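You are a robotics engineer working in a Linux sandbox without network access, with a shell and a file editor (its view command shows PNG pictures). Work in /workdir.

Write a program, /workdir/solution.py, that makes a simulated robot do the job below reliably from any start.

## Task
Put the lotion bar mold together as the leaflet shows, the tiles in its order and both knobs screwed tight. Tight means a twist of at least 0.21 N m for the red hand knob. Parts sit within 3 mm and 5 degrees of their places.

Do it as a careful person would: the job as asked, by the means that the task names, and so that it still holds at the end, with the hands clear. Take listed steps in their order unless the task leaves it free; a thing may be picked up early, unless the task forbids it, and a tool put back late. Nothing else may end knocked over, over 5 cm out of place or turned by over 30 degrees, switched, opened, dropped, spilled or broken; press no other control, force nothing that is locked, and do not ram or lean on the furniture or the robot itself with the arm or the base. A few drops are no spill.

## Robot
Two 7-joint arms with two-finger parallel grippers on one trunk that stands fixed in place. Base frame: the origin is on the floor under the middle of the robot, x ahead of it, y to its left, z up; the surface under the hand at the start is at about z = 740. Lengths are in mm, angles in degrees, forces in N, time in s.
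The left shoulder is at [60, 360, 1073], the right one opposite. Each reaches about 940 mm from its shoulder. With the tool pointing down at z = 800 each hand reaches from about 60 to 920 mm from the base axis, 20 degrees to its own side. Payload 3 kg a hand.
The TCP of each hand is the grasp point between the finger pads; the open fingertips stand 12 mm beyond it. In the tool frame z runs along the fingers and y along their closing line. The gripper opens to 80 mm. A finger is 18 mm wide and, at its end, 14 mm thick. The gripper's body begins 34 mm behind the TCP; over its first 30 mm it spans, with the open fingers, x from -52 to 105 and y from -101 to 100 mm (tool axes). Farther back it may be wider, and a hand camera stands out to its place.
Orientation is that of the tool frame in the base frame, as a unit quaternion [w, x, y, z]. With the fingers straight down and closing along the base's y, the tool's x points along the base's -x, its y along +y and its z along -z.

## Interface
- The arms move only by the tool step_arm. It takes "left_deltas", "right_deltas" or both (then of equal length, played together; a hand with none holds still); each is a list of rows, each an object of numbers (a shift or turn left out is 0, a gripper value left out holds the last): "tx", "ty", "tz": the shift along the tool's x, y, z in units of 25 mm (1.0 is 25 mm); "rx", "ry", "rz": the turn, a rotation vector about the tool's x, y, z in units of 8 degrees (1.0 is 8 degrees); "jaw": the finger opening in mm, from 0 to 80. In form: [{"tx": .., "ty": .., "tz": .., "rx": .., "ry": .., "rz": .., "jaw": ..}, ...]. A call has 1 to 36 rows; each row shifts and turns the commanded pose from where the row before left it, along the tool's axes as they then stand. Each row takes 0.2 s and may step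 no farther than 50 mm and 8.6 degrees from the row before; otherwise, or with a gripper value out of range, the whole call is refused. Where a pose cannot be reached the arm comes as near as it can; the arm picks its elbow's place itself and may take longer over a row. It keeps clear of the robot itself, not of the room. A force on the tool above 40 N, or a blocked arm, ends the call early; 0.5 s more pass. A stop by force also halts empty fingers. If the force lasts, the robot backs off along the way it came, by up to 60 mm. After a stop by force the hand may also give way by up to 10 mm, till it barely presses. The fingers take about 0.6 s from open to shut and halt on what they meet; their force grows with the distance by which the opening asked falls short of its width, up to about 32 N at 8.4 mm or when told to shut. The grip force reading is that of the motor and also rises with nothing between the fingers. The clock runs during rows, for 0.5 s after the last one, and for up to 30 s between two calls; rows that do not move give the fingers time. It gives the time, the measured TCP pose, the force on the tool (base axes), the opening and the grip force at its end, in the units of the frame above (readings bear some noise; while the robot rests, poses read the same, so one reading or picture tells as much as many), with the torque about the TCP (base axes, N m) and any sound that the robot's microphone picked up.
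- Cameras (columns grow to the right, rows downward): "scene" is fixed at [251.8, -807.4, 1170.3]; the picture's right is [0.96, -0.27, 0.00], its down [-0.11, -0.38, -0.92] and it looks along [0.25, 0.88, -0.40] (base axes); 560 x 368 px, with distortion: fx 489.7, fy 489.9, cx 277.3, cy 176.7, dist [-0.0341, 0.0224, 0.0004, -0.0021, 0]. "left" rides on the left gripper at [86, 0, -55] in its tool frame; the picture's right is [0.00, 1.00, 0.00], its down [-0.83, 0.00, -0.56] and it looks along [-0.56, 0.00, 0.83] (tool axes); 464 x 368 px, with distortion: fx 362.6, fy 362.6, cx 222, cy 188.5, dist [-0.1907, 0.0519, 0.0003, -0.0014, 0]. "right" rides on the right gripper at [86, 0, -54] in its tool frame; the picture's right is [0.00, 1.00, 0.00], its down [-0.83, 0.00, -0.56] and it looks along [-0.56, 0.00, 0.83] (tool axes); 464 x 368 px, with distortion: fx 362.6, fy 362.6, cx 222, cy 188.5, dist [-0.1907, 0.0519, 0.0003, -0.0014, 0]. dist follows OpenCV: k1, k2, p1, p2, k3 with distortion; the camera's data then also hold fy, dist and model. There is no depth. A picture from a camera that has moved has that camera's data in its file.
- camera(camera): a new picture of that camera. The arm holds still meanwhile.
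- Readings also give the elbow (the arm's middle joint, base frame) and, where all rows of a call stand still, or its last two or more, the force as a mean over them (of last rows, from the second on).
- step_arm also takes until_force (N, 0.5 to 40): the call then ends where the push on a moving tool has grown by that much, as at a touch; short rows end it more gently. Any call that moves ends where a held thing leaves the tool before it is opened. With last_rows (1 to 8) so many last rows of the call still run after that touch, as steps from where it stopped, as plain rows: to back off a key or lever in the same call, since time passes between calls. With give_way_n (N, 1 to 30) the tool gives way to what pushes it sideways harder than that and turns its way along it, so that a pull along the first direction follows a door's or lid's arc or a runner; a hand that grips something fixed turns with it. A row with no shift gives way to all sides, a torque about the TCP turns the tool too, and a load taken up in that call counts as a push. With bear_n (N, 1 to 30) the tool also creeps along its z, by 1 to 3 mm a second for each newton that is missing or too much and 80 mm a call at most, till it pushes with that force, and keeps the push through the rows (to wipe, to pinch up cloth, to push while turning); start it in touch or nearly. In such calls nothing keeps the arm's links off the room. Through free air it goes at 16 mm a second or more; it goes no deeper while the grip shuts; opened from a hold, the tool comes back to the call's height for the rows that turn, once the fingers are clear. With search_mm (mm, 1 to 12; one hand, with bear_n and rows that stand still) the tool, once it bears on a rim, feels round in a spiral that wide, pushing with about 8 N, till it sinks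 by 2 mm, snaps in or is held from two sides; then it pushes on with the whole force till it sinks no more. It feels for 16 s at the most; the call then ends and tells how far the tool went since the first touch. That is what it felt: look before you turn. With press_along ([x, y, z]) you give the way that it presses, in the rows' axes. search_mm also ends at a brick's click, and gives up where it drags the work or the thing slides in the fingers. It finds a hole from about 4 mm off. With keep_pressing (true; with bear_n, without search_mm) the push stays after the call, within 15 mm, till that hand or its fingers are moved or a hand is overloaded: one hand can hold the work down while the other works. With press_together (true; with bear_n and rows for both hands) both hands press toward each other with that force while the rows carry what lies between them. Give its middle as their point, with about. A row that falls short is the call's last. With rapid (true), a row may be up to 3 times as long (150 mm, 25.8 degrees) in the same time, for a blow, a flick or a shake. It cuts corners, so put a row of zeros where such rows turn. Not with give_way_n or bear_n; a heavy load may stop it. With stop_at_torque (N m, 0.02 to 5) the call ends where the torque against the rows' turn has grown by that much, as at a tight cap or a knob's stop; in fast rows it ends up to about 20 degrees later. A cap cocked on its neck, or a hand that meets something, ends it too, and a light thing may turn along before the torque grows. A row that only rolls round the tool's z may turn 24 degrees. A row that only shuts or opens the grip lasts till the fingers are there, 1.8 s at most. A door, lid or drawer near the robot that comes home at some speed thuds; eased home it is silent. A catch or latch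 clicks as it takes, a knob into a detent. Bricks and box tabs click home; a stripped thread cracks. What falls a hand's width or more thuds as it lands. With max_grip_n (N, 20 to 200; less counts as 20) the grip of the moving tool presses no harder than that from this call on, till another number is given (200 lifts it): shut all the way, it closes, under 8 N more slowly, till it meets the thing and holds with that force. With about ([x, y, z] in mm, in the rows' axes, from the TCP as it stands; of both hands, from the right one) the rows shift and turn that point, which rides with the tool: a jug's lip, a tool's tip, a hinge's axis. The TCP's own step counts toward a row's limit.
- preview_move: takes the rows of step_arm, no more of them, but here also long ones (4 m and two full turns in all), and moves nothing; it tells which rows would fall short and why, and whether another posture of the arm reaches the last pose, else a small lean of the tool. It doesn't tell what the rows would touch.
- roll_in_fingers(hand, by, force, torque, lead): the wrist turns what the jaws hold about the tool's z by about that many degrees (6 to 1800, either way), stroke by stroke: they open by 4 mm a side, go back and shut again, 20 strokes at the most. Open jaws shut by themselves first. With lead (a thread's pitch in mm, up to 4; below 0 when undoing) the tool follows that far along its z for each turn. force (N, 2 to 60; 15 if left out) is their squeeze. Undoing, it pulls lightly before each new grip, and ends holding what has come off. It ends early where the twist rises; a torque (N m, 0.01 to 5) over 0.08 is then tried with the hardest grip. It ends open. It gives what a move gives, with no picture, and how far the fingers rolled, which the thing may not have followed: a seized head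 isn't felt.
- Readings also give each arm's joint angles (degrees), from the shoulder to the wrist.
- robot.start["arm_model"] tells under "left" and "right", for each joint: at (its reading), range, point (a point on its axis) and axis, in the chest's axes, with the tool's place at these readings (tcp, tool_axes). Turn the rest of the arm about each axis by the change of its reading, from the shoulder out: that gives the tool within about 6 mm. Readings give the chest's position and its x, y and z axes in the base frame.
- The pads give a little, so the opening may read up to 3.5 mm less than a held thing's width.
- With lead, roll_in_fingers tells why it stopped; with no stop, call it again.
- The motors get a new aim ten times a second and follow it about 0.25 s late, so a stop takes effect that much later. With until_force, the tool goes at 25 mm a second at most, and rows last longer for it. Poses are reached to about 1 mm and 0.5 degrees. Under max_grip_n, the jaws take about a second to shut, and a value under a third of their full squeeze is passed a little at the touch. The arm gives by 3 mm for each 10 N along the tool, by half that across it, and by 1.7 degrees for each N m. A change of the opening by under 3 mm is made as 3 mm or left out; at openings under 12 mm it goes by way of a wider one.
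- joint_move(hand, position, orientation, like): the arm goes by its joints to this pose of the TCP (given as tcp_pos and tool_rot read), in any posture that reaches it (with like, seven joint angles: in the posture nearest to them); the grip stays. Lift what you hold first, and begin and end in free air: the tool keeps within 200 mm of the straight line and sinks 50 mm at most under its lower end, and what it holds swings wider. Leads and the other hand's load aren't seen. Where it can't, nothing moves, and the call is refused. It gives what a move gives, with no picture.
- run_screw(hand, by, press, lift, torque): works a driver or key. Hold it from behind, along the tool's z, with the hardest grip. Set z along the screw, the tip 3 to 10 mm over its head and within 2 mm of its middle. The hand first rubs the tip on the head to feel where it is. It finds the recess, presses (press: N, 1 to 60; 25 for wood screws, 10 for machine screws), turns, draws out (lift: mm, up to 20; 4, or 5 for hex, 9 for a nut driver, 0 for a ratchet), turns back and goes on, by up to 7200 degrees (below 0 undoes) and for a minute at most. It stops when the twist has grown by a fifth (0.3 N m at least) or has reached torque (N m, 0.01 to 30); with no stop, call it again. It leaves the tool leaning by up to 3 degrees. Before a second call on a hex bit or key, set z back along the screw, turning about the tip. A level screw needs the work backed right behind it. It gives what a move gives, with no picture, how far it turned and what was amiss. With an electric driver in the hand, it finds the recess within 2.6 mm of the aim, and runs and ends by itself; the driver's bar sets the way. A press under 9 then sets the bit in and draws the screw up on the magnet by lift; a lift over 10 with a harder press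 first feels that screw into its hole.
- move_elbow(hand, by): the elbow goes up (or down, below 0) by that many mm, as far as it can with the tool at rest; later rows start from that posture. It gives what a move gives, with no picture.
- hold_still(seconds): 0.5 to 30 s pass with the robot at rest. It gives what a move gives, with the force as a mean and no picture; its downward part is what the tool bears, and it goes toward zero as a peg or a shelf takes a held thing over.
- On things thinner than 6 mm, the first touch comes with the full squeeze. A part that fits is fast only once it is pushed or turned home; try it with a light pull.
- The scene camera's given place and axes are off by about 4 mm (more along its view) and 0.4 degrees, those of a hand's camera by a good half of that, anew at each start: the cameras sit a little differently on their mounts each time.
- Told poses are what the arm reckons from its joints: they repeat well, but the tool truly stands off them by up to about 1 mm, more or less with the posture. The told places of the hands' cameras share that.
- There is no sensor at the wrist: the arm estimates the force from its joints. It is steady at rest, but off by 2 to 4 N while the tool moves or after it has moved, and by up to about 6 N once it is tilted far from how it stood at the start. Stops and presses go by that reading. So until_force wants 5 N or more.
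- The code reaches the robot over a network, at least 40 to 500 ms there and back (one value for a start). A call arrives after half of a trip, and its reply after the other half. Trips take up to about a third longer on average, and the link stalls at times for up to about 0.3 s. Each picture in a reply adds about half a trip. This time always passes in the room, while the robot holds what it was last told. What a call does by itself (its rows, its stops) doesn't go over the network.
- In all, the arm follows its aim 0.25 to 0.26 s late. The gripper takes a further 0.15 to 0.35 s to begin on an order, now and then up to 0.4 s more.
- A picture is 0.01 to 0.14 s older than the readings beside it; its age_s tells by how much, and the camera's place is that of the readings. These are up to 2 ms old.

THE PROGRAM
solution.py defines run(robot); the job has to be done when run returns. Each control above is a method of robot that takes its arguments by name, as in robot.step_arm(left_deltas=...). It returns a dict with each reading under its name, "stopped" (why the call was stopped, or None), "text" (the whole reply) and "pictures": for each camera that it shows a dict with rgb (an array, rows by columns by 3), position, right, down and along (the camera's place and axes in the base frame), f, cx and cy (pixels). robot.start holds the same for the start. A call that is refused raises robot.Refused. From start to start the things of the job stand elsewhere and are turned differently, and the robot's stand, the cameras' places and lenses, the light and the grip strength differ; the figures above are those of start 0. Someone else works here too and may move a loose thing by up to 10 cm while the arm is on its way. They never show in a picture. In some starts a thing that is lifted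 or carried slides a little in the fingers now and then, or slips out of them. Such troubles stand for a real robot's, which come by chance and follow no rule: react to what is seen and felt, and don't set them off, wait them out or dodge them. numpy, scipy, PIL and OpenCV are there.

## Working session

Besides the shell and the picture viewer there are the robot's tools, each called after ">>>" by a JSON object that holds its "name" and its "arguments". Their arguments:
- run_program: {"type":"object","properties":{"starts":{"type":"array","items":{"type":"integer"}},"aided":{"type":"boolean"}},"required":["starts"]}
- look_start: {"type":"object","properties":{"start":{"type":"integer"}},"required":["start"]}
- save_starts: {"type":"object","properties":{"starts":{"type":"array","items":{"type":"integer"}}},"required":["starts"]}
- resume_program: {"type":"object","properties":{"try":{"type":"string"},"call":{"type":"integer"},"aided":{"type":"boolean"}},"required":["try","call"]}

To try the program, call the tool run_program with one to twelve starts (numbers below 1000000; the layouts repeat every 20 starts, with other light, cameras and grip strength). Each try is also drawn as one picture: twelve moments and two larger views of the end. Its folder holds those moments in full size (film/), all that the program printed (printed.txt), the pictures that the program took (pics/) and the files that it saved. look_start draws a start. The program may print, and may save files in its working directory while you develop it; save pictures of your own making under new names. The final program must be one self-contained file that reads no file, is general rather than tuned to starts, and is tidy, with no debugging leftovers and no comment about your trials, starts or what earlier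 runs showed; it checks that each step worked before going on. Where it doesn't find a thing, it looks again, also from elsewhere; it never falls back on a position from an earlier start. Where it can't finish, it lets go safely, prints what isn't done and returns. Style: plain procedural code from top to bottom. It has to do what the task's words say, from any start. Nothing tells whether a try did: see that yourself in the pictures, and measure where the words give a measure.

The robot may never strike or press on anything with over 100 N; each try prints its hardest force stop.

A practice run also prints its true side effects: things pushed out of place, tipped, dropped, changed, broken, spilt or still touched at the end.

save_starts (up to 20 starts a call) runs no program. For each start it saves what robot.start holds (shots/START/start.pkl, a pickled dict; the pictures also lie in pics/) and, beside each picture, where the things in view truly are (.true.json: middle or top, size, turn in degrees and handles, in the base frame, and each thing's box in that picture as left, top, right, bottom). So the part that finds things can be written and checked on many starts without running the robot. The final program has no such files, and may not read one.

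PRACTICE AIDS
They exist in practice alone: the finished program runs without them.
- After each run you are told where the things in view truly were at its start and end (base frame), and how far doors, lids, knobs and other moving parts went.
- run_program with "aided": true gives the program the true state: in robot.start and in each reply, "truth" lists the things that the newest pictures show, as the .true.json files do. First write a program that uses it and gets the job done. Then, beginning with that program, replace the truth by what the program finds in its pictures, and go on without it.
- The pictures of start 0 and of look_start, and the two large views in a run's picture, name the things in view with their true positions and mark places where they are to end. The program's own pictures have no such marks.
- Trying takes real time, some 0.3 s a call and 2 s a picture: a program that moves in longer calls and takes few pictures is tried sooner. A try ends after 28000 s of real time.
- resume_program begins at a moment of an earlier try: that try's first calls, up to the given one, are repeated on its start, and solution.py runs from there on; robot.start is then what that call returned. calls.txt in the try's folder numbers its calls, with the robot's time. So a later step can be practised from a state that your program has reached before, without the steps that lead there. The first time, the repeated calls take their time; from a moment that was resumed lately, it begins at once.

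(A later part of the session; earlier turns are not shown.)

View /workdir/tmp/sheet0.png

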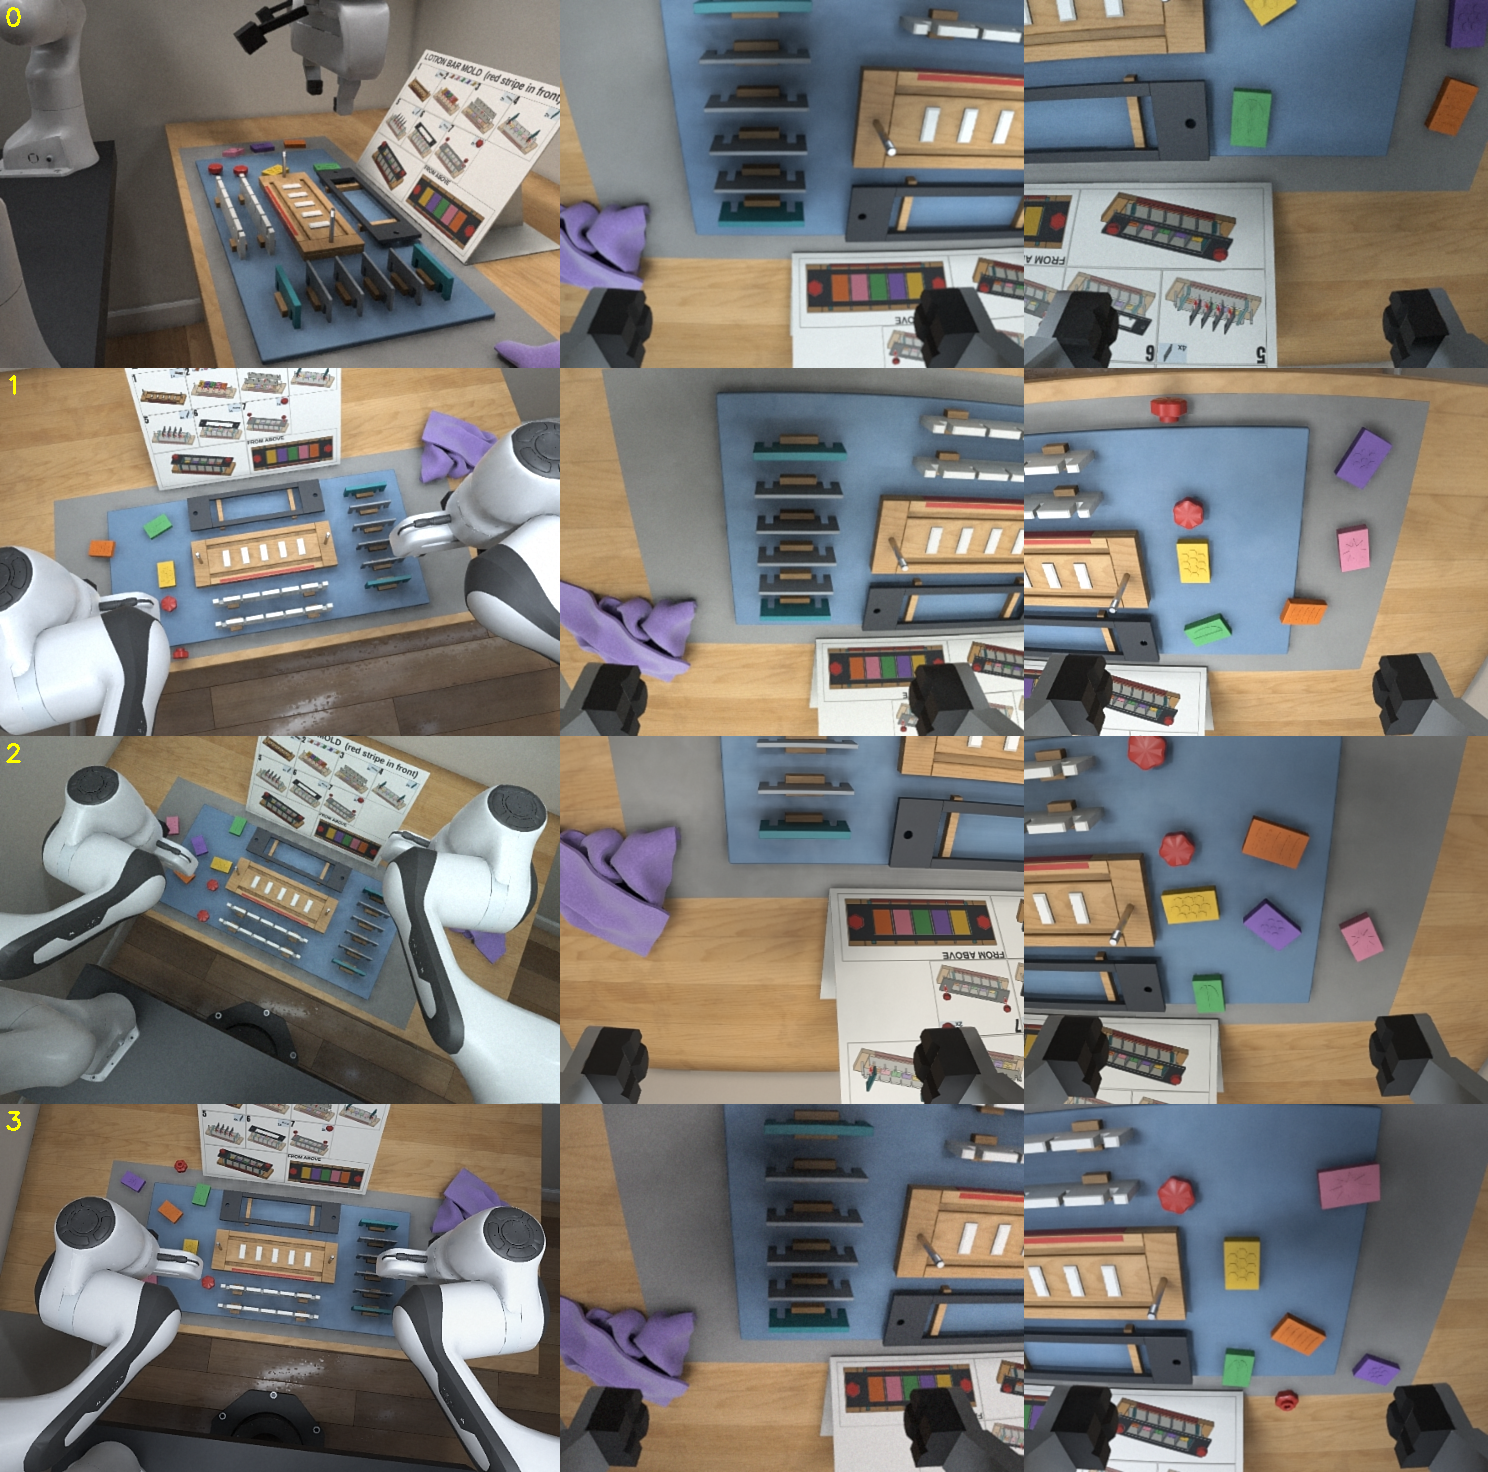

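View /workdir/tmp/sheet1.png

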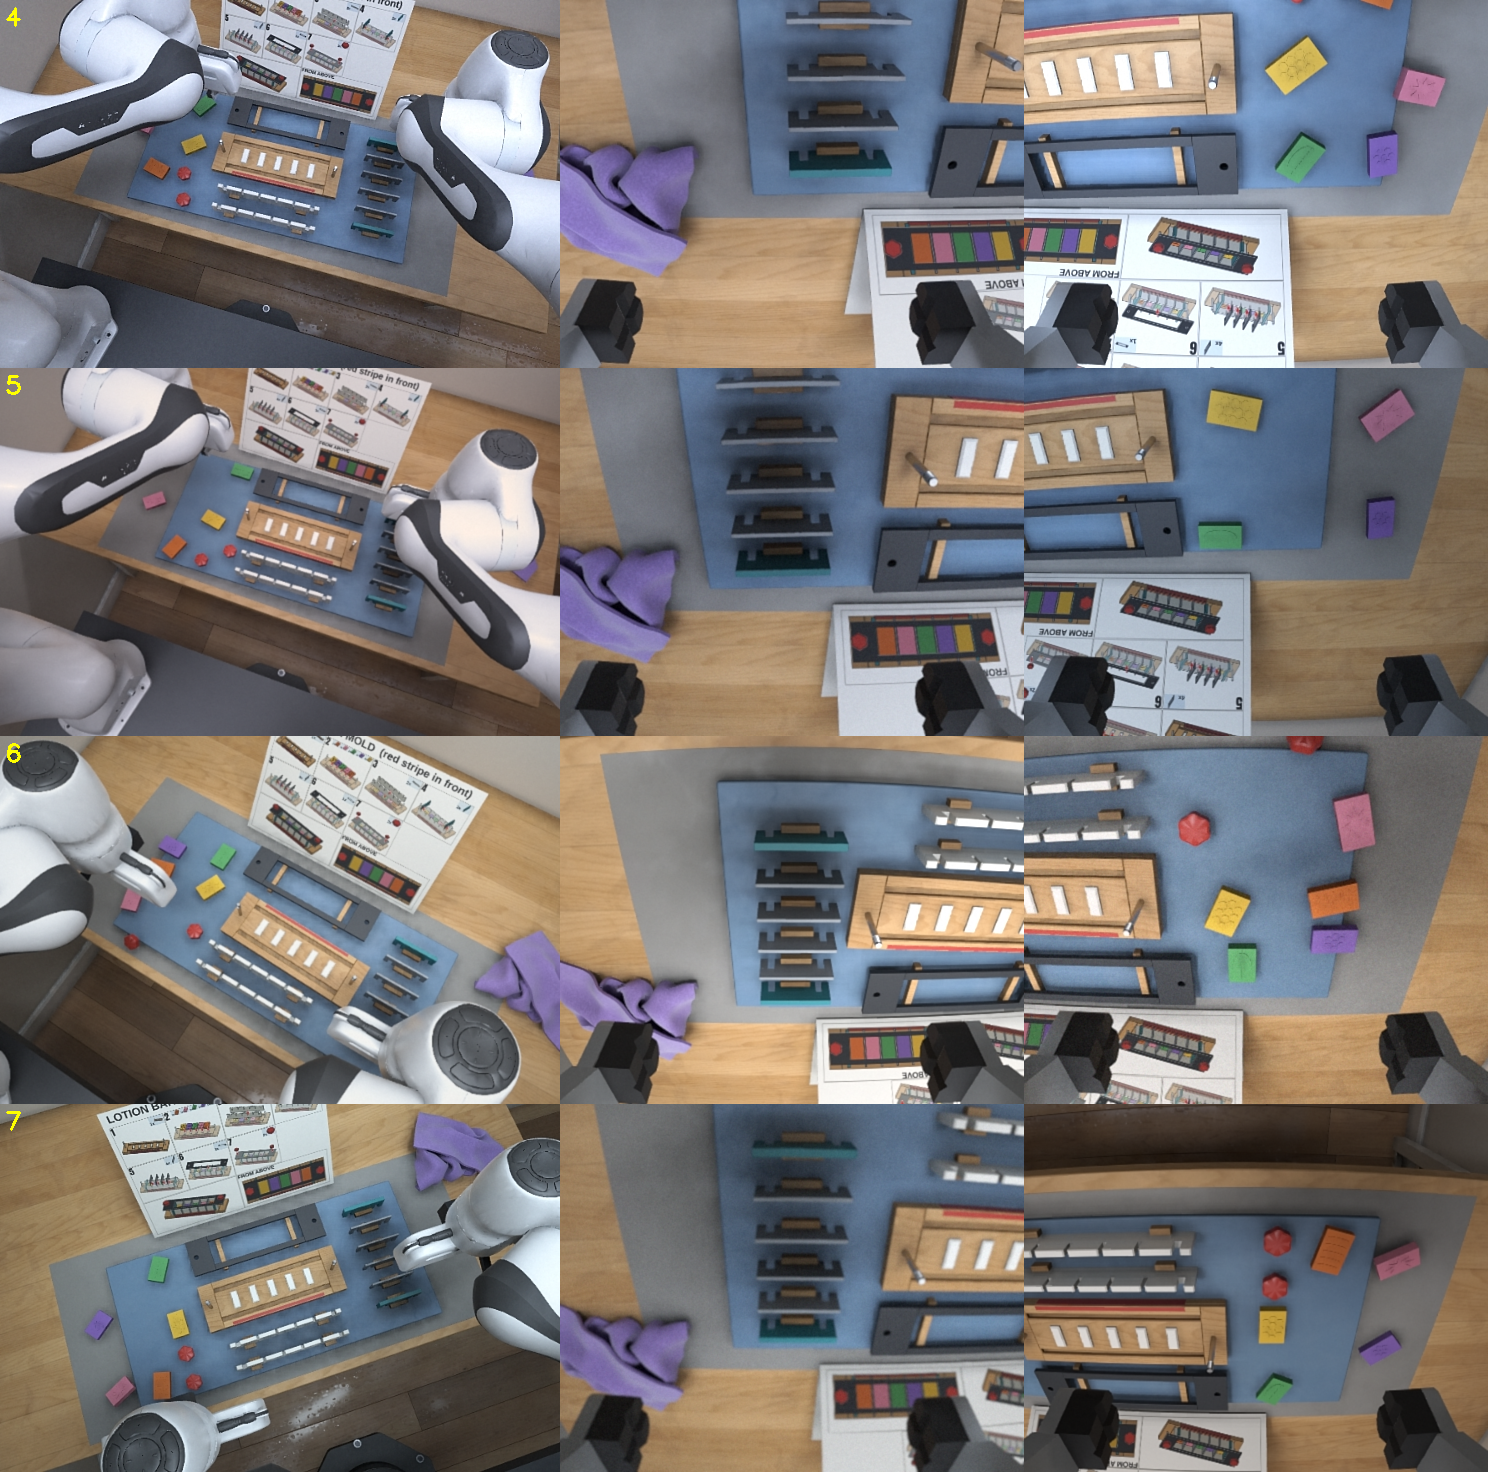

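View /workdir/tmp/sheet2.png

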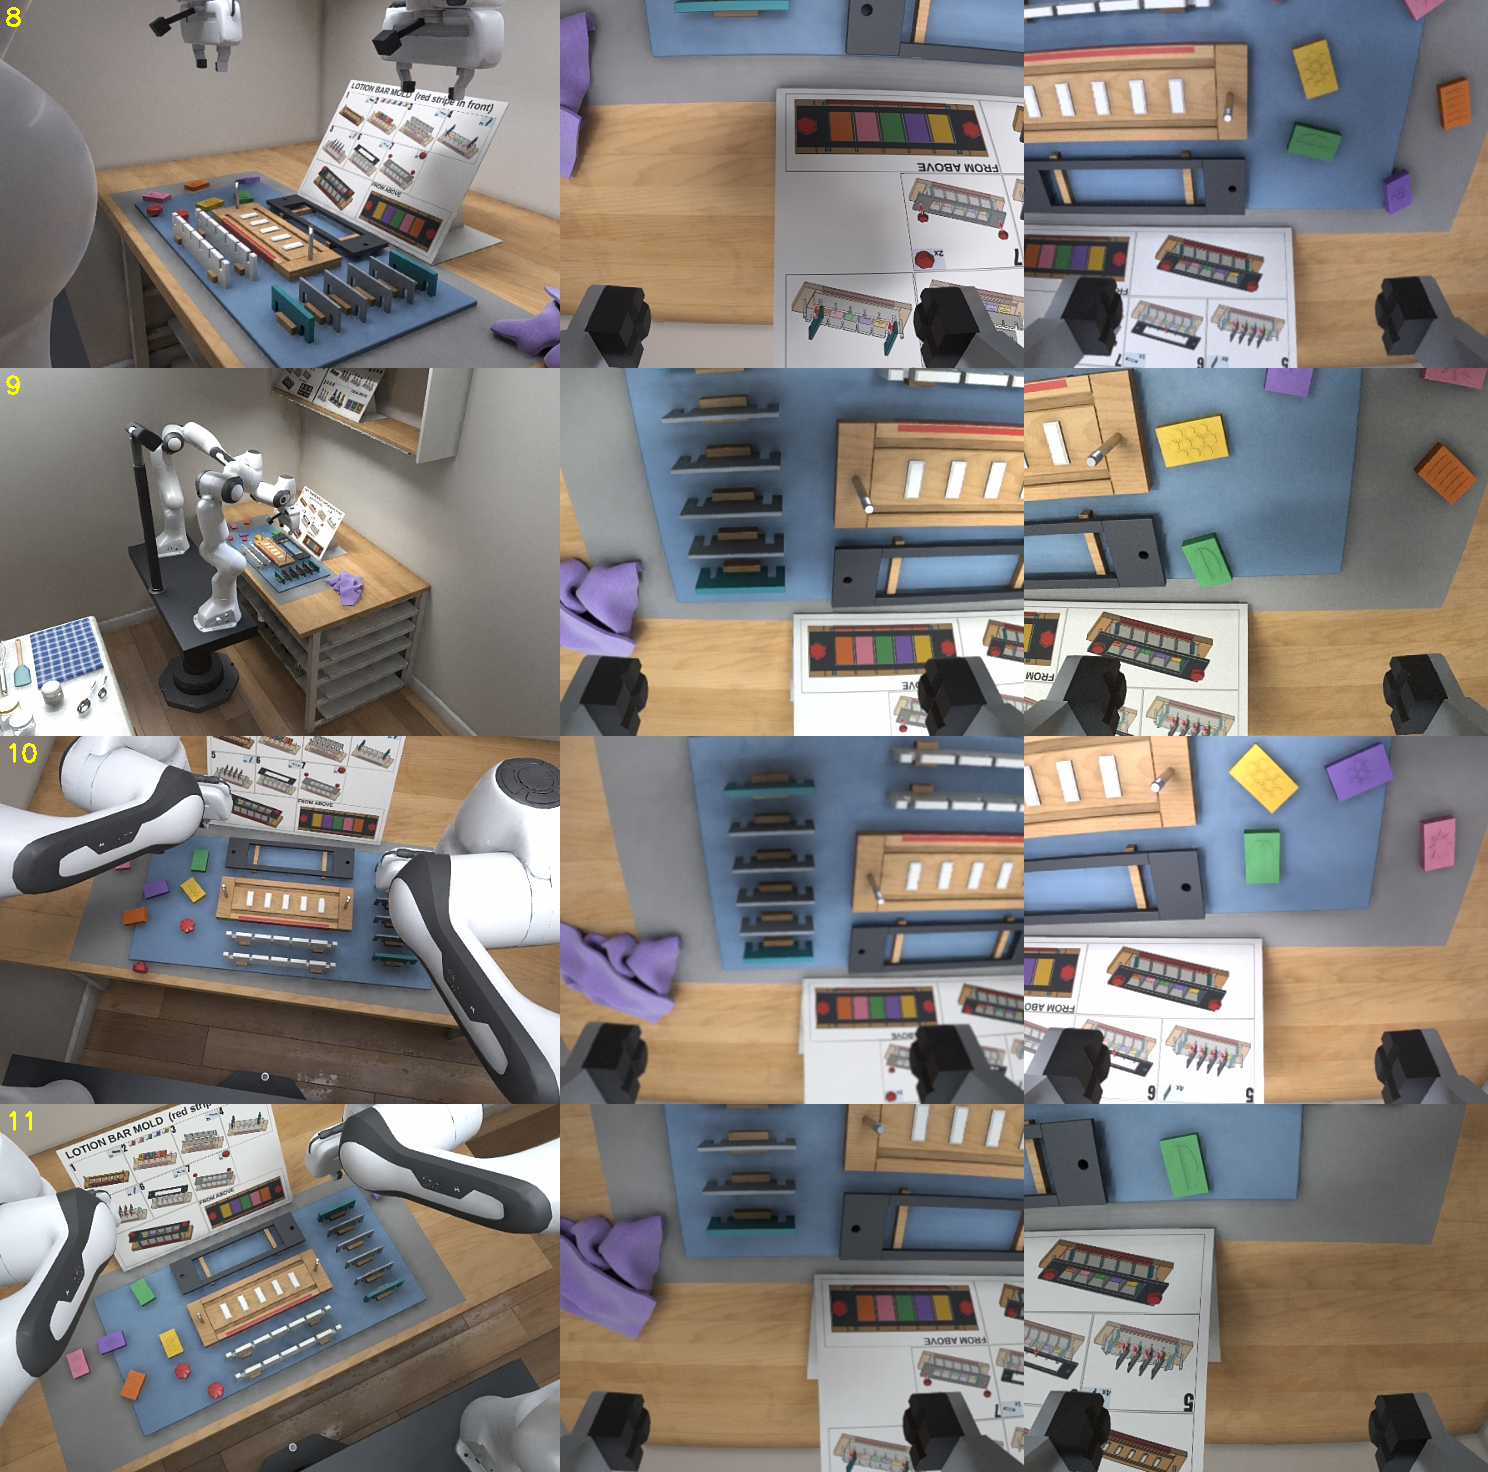

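View /workdir/tmp/sheet3.png

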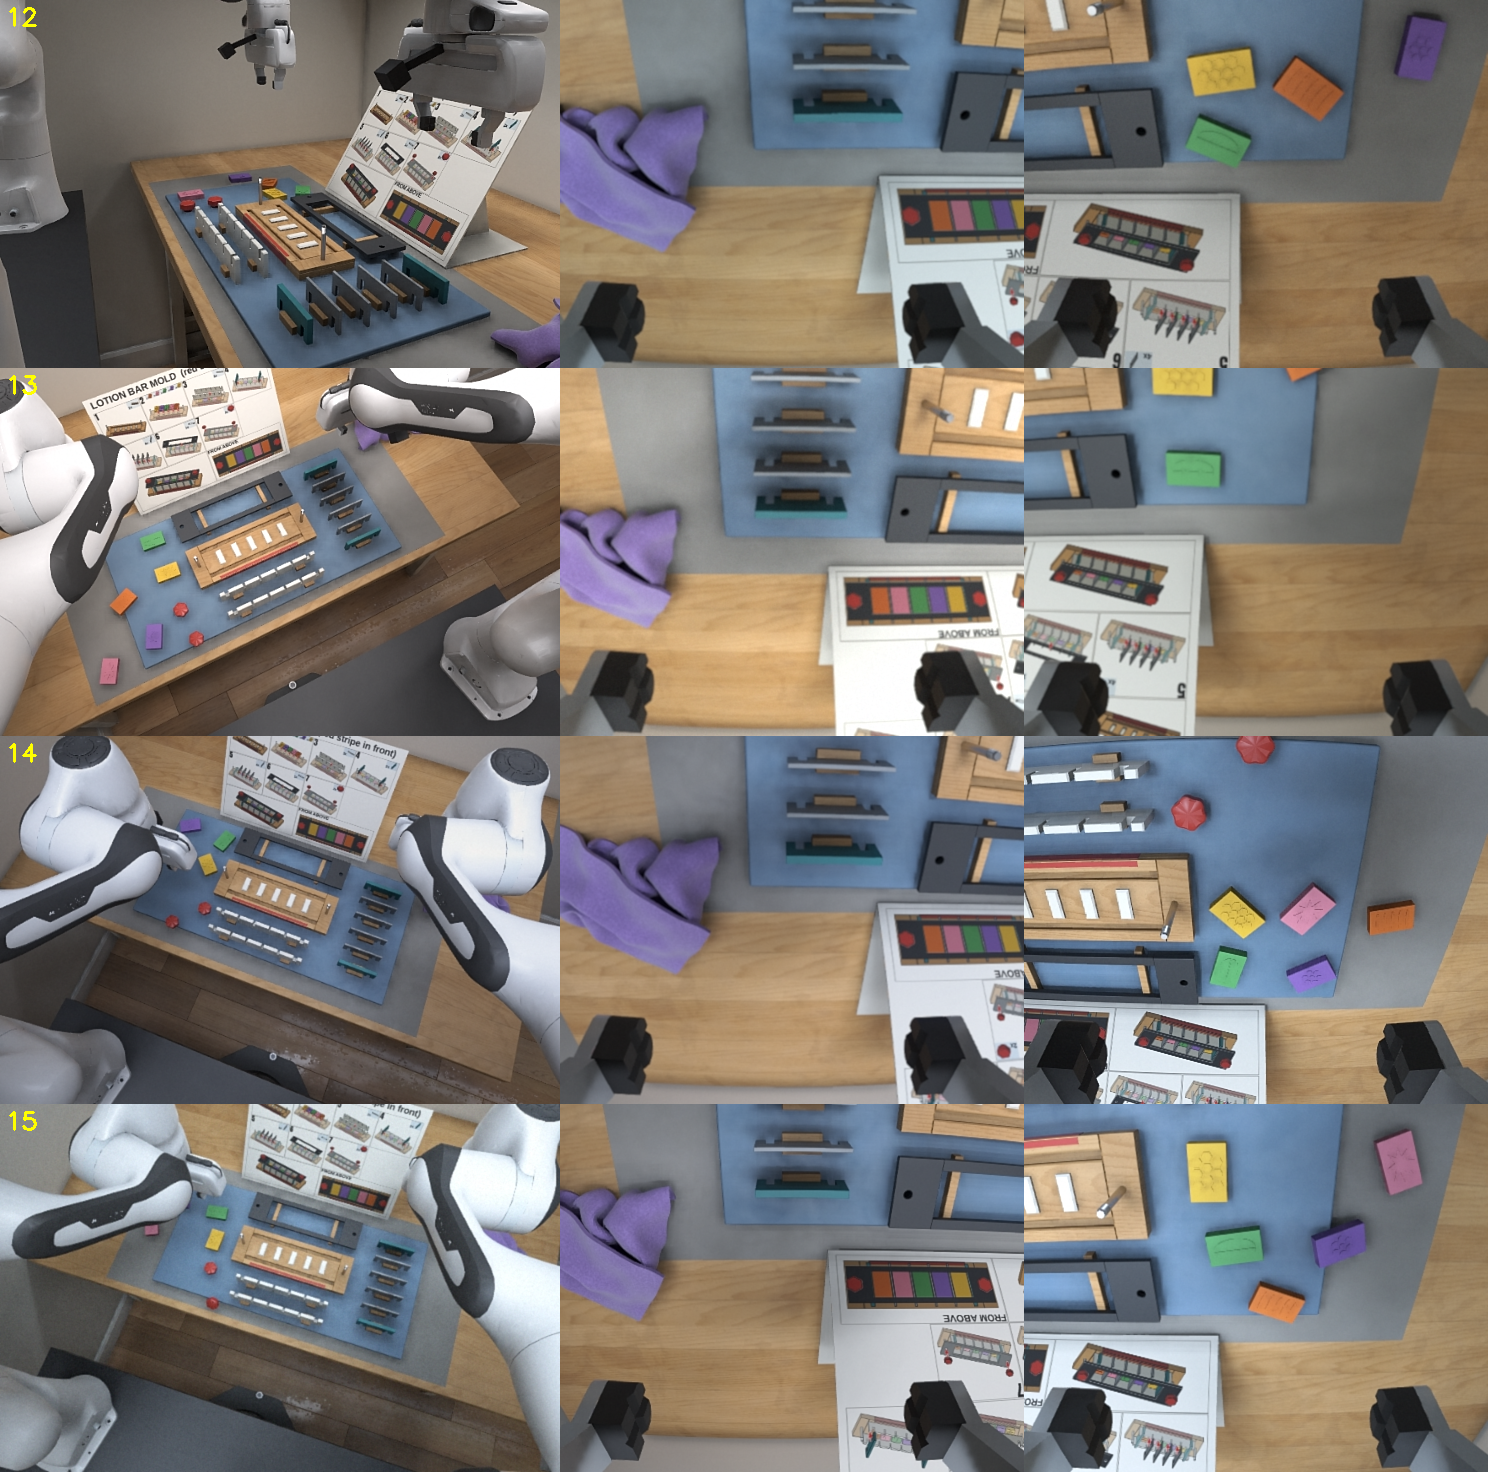

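View /workdir/tmp/sheet4.png

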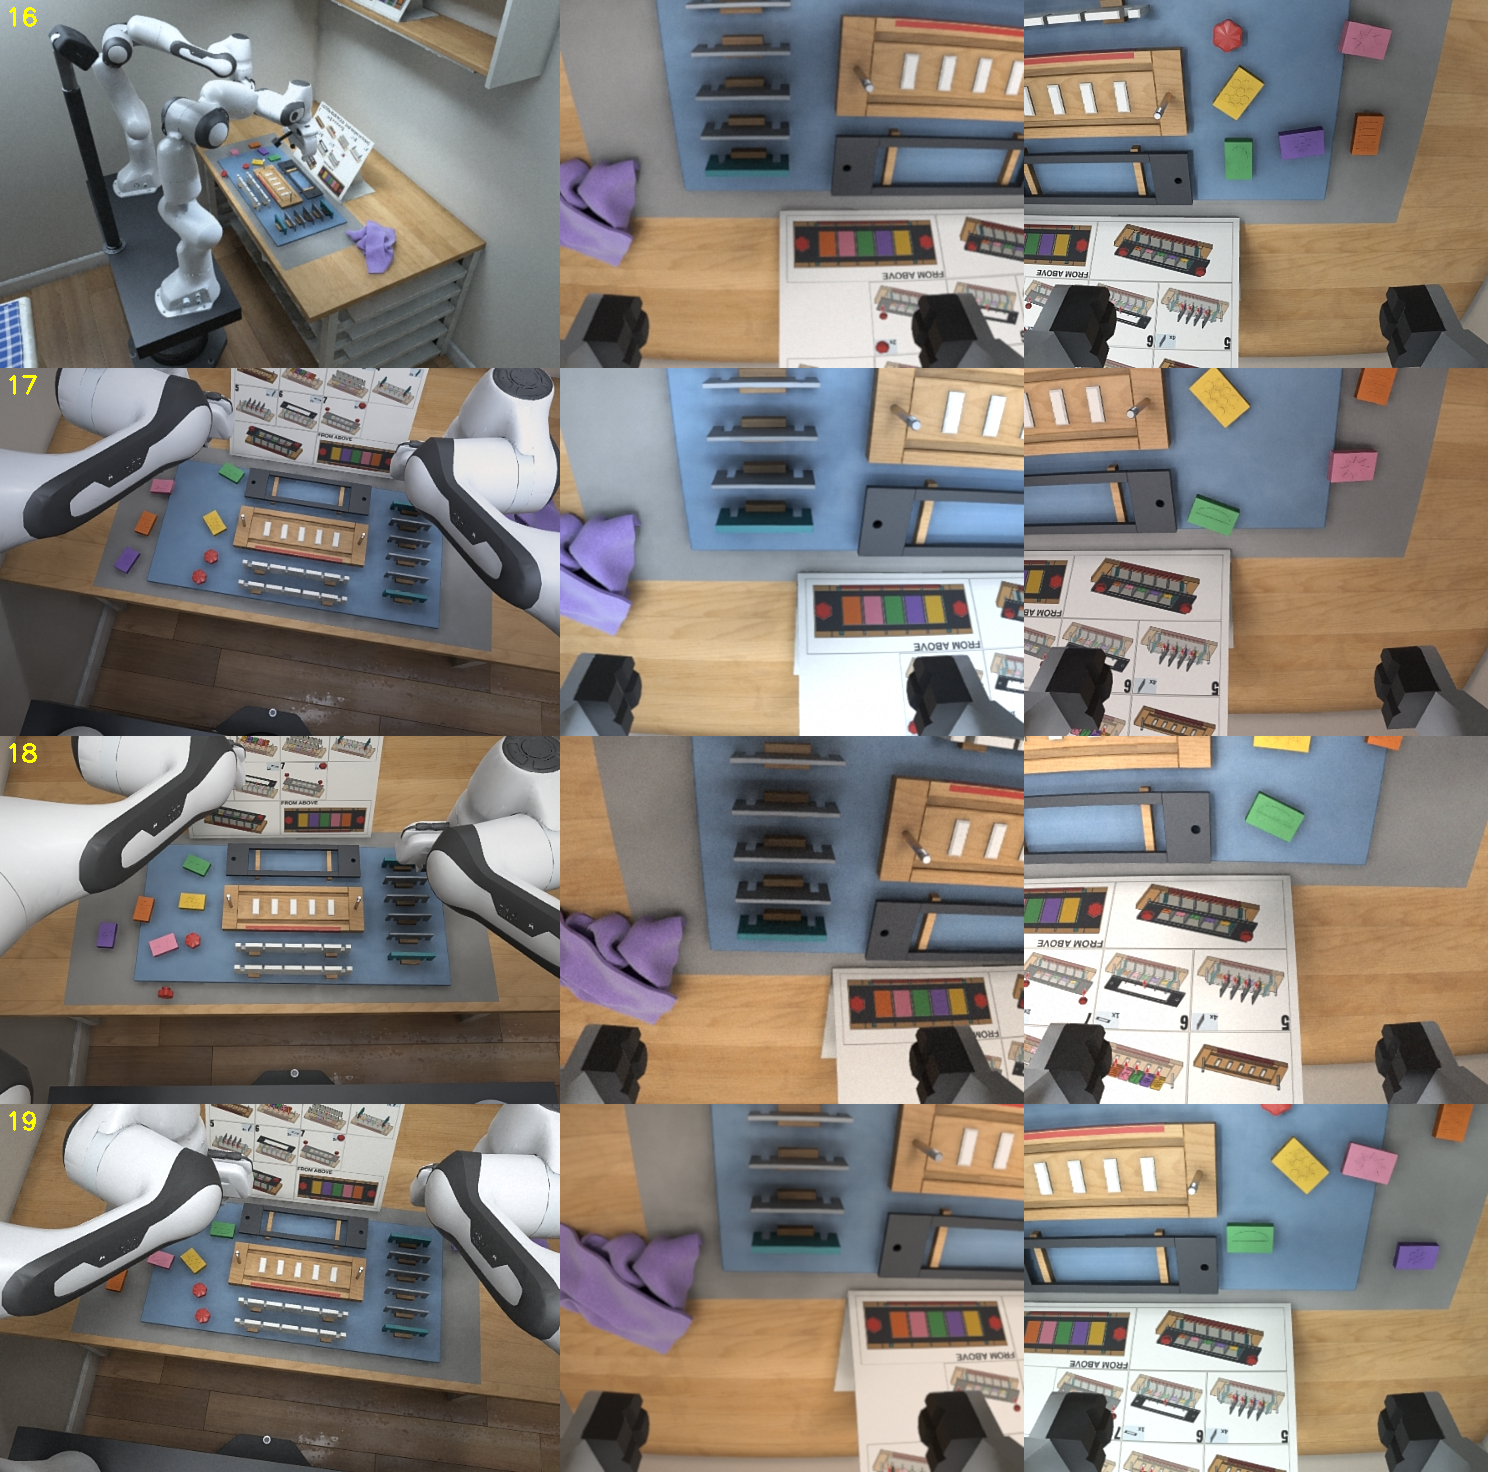

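```bash
cd /workdir; cat > lib0.py <<'E'
import numpy as np, cv2, pickle
from scipy.spatial.transform import Rotation as Rot
def q2R(q): return Rot.from_quat([q[1],q[2],q[3],q[0]]).as_matrix()
def R2q(R):
    q=Rot.from_matrix(R).as_quat(); return [q[3],q[0],q[1],q[2]]
def rz(a): return Rot.from_euler('z',a,degrees=True).as_matrix()
def ry(a): return Rot.from_euler('y',a,degrees=True).as_matrix()
def rx(a): return Rot.from_euler('x',a,degrees=True).as_matrix()
DOWN=np.diag([-1.,1,-1])
S={}
def init(robot):
    S['robot']=robot; S['last']=robot.start; S['n']=0
def pose(h):
    r=S['last']; return np.array(r[h+'_tcp_pos'],float),q2R(r[h+'_tool_rot'])
def rows_to(p0,R0,p1,R1,step=40,ang=8,jaw=None):
    rv=Rot.from_matrix(R0.T@R1).as_rotvec(degrees=True)
    n=max(1,int(np.ceil(np.linalg.norm(p1-p0)/step)),int(np.ceil(np.linalg.norm(rv)/ang)))
    rows=[];R=R0.copy();dR=Rot.from_rotvec(rv/n,degrees=True).as_matrix()
    for i in range(n):
        t=R.T@(p1-p0)/n/25
        row=dict(tx=t[0],ty=t[1],tz=t[2],rx=rv[0]/n/8,ry=rv[1]/n/8,rz=rv[2]/n/8)
        row={k:float(v) for k,v in row.items()}
        if jaw is not None: row['jaw']=float(jaw)
        rows.append(row);R=R@dR
    return rows
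def move(h,p,R=None,step=40,jaw=None,**kw):
    p0,R0=pose(h)
    if R is None: R=R0
    rows=rows_to(p0,R0,np.array(p,float),R,step,jaw=jaw)
    for i in range(0,len(rows),36):
        r=S['robot'].step_arm(**{h+'_deltas':rows[i:i+36]},**kw); S['last']=r
        if r['stopped']: break
    p1,R1=pose(h)
    print(h,'t',r['time_s'],'err',np.round(p1-p,1),np.round(Rot.from_matrix(R1@R.T).as_rotvec(degrees=True),2),'F',r[h+'_ft_force'],'w',r[h+'_width'],r['stopped'],list(r['pictures']))
    return r
def snap(h,name):
    r=S['robot'].camera(camera=h)
    pickle.dump(r,open(f'{name}.pkl','wb'))
    return r
def lookat(h,target,dist,R,name):
    along=R@np.array([-0.5624,0,0.8269])
    p=np.array(target)-along*dist-R@np.array([86,0,-55.])
    print(name,p)
    move(h,p,R); return snap(h,name)
E
cat lib0.py > solution.py; cat >> solution.py <<'E'
def run(robot):
    init(robot)
    r=move('left',[450,330,1030],DOWN); print(r['text'])
    # leaflet
    R=ry(-20)@DOWN
    r=lookat('right',[760,-60,860],400,R,'leaf_all'); print(r['text']); print(r.keys())
    for i,(x,z) in enumerate([(800,915),(765,860),(725,790)]):
        for j,y in enumerate([40,-30,-100,-165]):
            lookat('right',[x,y,z],175,R if i<2 else ry(-10)@DOWN,f'leaf_{i}_{j}')
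    move('right',[450,-200,1030],DOWN)
E
```

```text
(no output)
```

>>> {"name": "run_program", "arguments": {"starts": [0], "aided": true}}

```text
start 0: the program ran to its end; ended at 28 s after 28 calls; force stops 0; side effects: none; picture: runs/003_start0/film.png
truly, at the start (base frame, mm): mold base middle [511.0, -60.0, 790.0], turned -90.0 degrees; honeycomb tile middle [510.0, 135.0, 756.0], turned -55.0 degrees; flower tile middle [526.0, 323.0, 746.0], turned 97.0 degrees; leaf tile middle [626.0, 127.0, 756.0], turned -95.0 degrees; star tile middle [447.0, 291.0, 752.0], turned 144.0 degrees; stripe tile middle [614.0, 329.0, 746.0], turned -102.0 degrees; long mold wall middle [373.0, -60.0, 772.0], turned -90.0 degrees; long mold wall middle [419.0, -60.0, 772.0], turned -90.0 degrees; mold end middle [621.0, -305.0, 769.0], turned 0.0 degrees; mold divider middle [578.0, -305.0, 769.0], turned 0.0 degrees; mold divider middle [535.0, -305.0, 769.0], turned 0.0 degrees; mold divider middle [492.0, -305.0, 769.0], turned 0.0 degrees; mold divider middle [449.0, -305.0, 769.0], turned 0.0 degrees; mold end middle [406.0, -305.0, 769.0], turned 0.0 degrees; clamp frame middle [625.0, -60.0, 766.0], turned -90.0 degrees; red hand knob middle [436.0, 150.0, 760.0], turned -90.0 degrees
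truly, at the end (base frame, mm): mold base middle [511.0, -60.0, 790.0], turned -90.0 degrees; honeycomb tile middle [510.0, 135.0, 756.0], turned -55.0 degrees; flower tile middle [526.0, 323.0, 746.0], turned 97.0 degrees; leaf tile middle [626.0, 127.0, 756.0], turned -95.0 degrees; star tile middle [447.0, 291.0, 752.0], turned 144.0 degrees; stripe tile middle [614.0, 329.0, 746.0], turned -102.0 degrees; long mold wall middle [373.0, -60.0, 772.0], turned -90.0 degrees; long mold wall middle [419.0, -60.0, 772.0], turned -90.0 degrees; mold end middle [621.0, -305.0, 769.0], turned 0.0 degrees; mold divider middle [578.0, -305.0, 769.0], turned 0.0 degrees; mold divider middle [535.0, -305.0, 769.0], turned 0.0 degrees; mold divider middle [492.0, -305.0, 769.0], turned 0.0 degrees; mold divider middle [449.0, -305.0, 769.0], turned 0.0 degrees; mold end middle [406.0, -305.0, 769.0], turned 0.0 degrees; clamp frame middle [625.0, -60.0, 766.0], turned -90.0 degrees; red hand knob middle [436.0, 150.0, 760.0], turned -90.0 degrees
joint angles: [10.0, -24.8, -5.7, 150.5, -2.7, 54.2, 6.5]
left_elbow: [3.8, 378.0, 1394.0]
right_tcp_pos: [459.4, -281.7, 1031.1]
right_tool_rot: [0.0, 0.0, 1.0, 0.0]
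right_ft_force: [-0.8, 1.2, 0.1]
right_moment: [-0.11, -0.08, 0.06]
right_width: 79.9
right_grip_force: 0.2
right_joint angles: [6.0, -21.8, 5.0, 147.7, 2.3, 54.0, 9.3]
right_elbow: [18.8, -356.9, 1397.1]
left joints allow a turn about the tool's z of: [260.0, -160.0]
chest position: [0.2, -0.0, 1073.0]
chest axes: [[1.0, 0.0, -0.0002], [0.0, 1.0, 0.0001], [0.0002, -0.0001, 1.0]]
leaf_all [ 535.10483869  -60.         1071.60251799]
right t 4.0 err [-0.5  0.3 -0.3] [-0.3   0.08 -0.29] F [-1.1, 1.4, 1.6] w 79.9 None []
taken
dict_keys(['stopped', 'text', 'taken', 'truth', 'pictures'])
leaf_0_0 [757.64724564  40.         995.0495856 ]
right t 6.3 err [-0.6  0.7  2.4] [ 0.09 -0.15  0.13] F [-0.1, 2.8, 1.2] w 79.9 None []
leaf_0_1 [757.64724564 -30.         995.0495856 ]
right t 7.8 err [ 0.3 -0.1 -1.4] [0.21 0.08 0.15] F [-0.6, 2.4, 0.2] w 79.9 None []
leaf_0_2 [ 757.64724564 -100.          995.0495856 ]
right t 9.1 err [0.1 0.5 0.6] [ 0.21 -0.04  0.15] F [-0.5, 2.1, -0.9] w 79.9 None []
leaf_0_3 [ 757.64724564 -165.          995.0495856 ]
right t 10.6 err [-0.1 -0.1  0.3] [-0.21 -0.04 -0.15] F [-2.0, 2.8, 1.4] w 79.9 None []
leaf_1_0 [722.64724564  40.         940.0495856 ]
right t 12.8 err [ 0.3 -0.7  0.3] [-0.13  0.08  0.09] F [0.3, 1.0, 0.5] w 79.9 None []
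leaf_1_1 [722.64724564 -30.         940.0495856 ]
right t 14.2 err [-0.5  1.2 -0.3] [ 0.15 -0.15 -0.21] F [-0.4, 2.7, 0.8] w 79.9 None []
leaf_1_2 [ 722.64724564 -100.          940.0495856 ]
right t 15.6 err [ 0.5  0.7 -0.3] [0.21 0.3  0.15] F [-1.7, 2.6, 1.8] w 79.9 None []
leaf_1_3 [ 722.64724564 -165.          940.0495856 ]
right t 17.0 err [ 0.1 -0.7  0.5] [ 0.07 -0.28  0.25] F [0.4, 2.6, -0.1] w 79.9 None []
leaf_2_0 [697.19114381  40.         876.18793114]
right t 19.2 err [ 0.9 -0.6 -1.2] [-0.52  0.02 -0.62] F [1.0, 0.5, 0.2] w 79.9 None []
leaf_2_1 [697.19114381 -30.         876.18793114]
right t 21.3 err [ 0.3  1.2 -0.3] [0.2  0.13 0.36] F [0.5, 1.8, -0.7] w 79.9 None []
leaf_2_2 [ 697.19114381 -100.          876.18793114]
right t 22.9 err [ 0.2 -0.1  0.2] [ 0.13 -0.1  -0.22] F [-1.2, 2.2, 0.4] w 79.9 None []
leaf_2_3 [ 697.19114381 -165.          876.18793114]
right t 24.4 err [-0.2 -0.3 -0.3] [ 0.  -0.1  0. ] F [0.1, 0.9, -0.2] w 79.9 None []
right t 27.8 err [ 1.3 -0.3  0.7] [ 0.   -0.11  0.11] F [-0.1, 1.6, 0.1] w 79.9 None []
```

```bash
cd /workdir; ls -R runs/003_start0 | head -80; head -40 runs/003_start0/printed.txt; cat runs/003_start0/calls.txt | head; python3 -c "
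import cv2,numpy as np,glob
fs=sorted(glob.glob('runs/003_start0/pics/*right.png'))
print(fs)
ims=[cv2.rotate(cv2.imread(f),cv2.ROTATE_180) for f in fs[-13:]]
cv2.imwrite('tmp/a.png',np.vstack([np.hstack(ims[1+4*i:5+4*i]) for i in range(3)]))
cv2.imwrite('tmp/b.png',cv2.resize(ims[0],None,fx=2.5,fy=2.5,interpolation=cv2.INTER_CUBIC))
"
```

```text
runs/003_start0:
calls.txt
film
film.png
leaf_0_0.pkl
leaf_0_1.pkl
leaf_0_2.pkl
leaf_0_3.pkl
leaf_1_0.pkl
leaf_1_1.pkl
leaf_1_2.pkl
leaf_1_3.pkl
leaf_2_0.pkl
leaf_2_1.pkl
leaf_2_2.pkl
leaf_2_3.pkl
leaf_all.pkl
pics
printed.txt
solution.py

runs/003_start0/film:
00_0s.png
01_0s.png
02_6s.png
03_6s.png
04_13s.png
05_13s.png
06_19s.png
07_19s.png
08_24s.png
09_24s.png
10_28s.png
11_28s.png

runs/003_start0/pics:
000_left.json
000_left.png
000_right.json
000_right.png
000_scene.json
000_scene.png
003_right.json
003_right.png
006_right.json
006_right.png
008_right.json
008_right.png
010_right.json
010_right.png
012_right.json
012_right.png
015_right.json
015_right.png
017_right.json
017_right.png
019_right.json
019_right.png
021_right.json
021_right.png
024_right.json
024_right.png
026_right.json
026_right.png
028_right.json
028_right.png
031_right.json
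031_right.png
left t 2.0 err [-0.4  0.6 -0.1] [-0.23  0.    0.11] F [0.2, -0.1, 0.3] w 79.9 None []
time_s: 2.0
left_tcp_pos: [449.6, 330.6, 1029.9]
left_tool_rot: [0.0, -0.001, 1.0, -0.002]
left_ft_force: [0.2, -0.1, 0.3]
left_moment: [-0.01, 0.14, -0.17]
left_width: 79.9
left_grip_force: 0.2
left_joint angles: [10.0, -24.8, -5.7, 150.5, -2.7, 54.2, 6.5]
left_elbow: [3.8, 378.0, 1394.0]
right_tcp_pos: [459.4, -281.7, 1031.1]
right_tool_rot: [0.0, 0.0, 1.0, 0.0]
right_ft_force: [-0.8, 1.2, 0.1]
right_moment: [-0.11, -0.08, 0.06]
right_width: 79.9
right_grip_force: 0.2
right_joint angles: [6.0, -21.8, 5.0, 147.7, 2.3, 54.0, 9.3]
right_elbow: [18.8, -356.9, 1397.1]
left joints allow a turn about the tool's z of: [260.0, -160.0]
chest position: [0.2, -0.0, 1073.0]
chest axes: [[1.0, 0.0, -0.0002], [0.0, 1.0, 0.0001], [0.0002, -0.0001, 1.0]]
leaf_all [ 535.10483869  -60.         1071.60251799]
right t 4.0 err [-0.5  0.3 -0.3] [-0.3   0.08 -0.29] F [-1.1, 1.4, 1.6] w 79.9 None []
taken
dict_keys(['stopped', 'text', 'taken', 'truth', 'pictures'])
leaf_0_0 [757.64724564  40.         995.0495856 ]
right t 6.3 err [-0.6  0.7  2.4] [ 0.09 -0.15  0.13] F [-0.1, 2.8, 1.2] w 79.9 None []
leaf_0_1 [757.64724564 -30.         995.0495856 ]
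right t 7.8 err [ 0.3 -0.1 -1.4] [0.21 0.08 0.15] F [-0.6, 2.4, 0.2] w 79.9 None []
leaf_0_2 [ 757.64724564 -100.          995.0495856 ]
right t 9.1 err [0.1 0.5 0.6] [ 0.21 -0.04  0.15] F [-0.5, 2.1, -0.9] w 79.9 None []
leaf_0_3 [ 757.64724564 -165.          995.0495856 ]
right t 10.6 err [-0.1 -0.1  0.3] [-0.21 -0.04 -0.15] F [-2.0, 2.8, 1.4] w 79.9 None []
leaf_1_0 [722.64724564  40.         940.0495856 ]
right t 12.8 err [ 0.3 -0.7  0.3] [-0.13  0.08  0.09] F [0.3, 1.0, 0.5] w 79.9 None []
leaf_1_1 [722.64724564 -30.         940.0495856 ]
right t 14.2 err [-0.5  1.2 -0.3] [ 0.15 -0.15 -0.21] F [-0.4, 2.7, 0.8] w 79.9 None []
leaf_1_2 [ 722.64724564 -100.          940.0495856 ]
right t 15.6 err [ 0.5  0.7 -0.3] [0.21 0.3  0.15] F [-1.7, 2.6, 1.8] w 79.9 None []
leaf_1_3 [ 722.64724564 -165.          940.0495856 ]
1 2.0 s step_arm
2 4.0 s step_arm
3 4.1 s camera
4 6.3 s step_arm
5 6.5 s camera
6 7.8 s step_arm
7 7.9 s camera
8 9.1 s step_arm
9 9.3 s camera
10 10.6 s step_arm
['runs/003_start0/pics/000_right.png', 'runs/003_start0/pics/003_right.png', 'runs/003_start0/pics/006_right.png', 'runs/003_start0/pics/008_right.png', 'runs/003_start0/pics/010_right.png', 'runs/003_start0/pics/012_right.png', 'runs/003_start0/pics/015_right.png', 'runs/003_start0/pics/017_right.png', 'runs/003_start0/pics/019_right.png', 'runs/003_start0/pics/021_right.png', 'runs/003_start0/pics/024_right.png', 'runs/003_start0/pics/026_right.png', 'runs/003_start0/pics/028_right.png', 'runs/003_start0/pics/031_right.png']
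```

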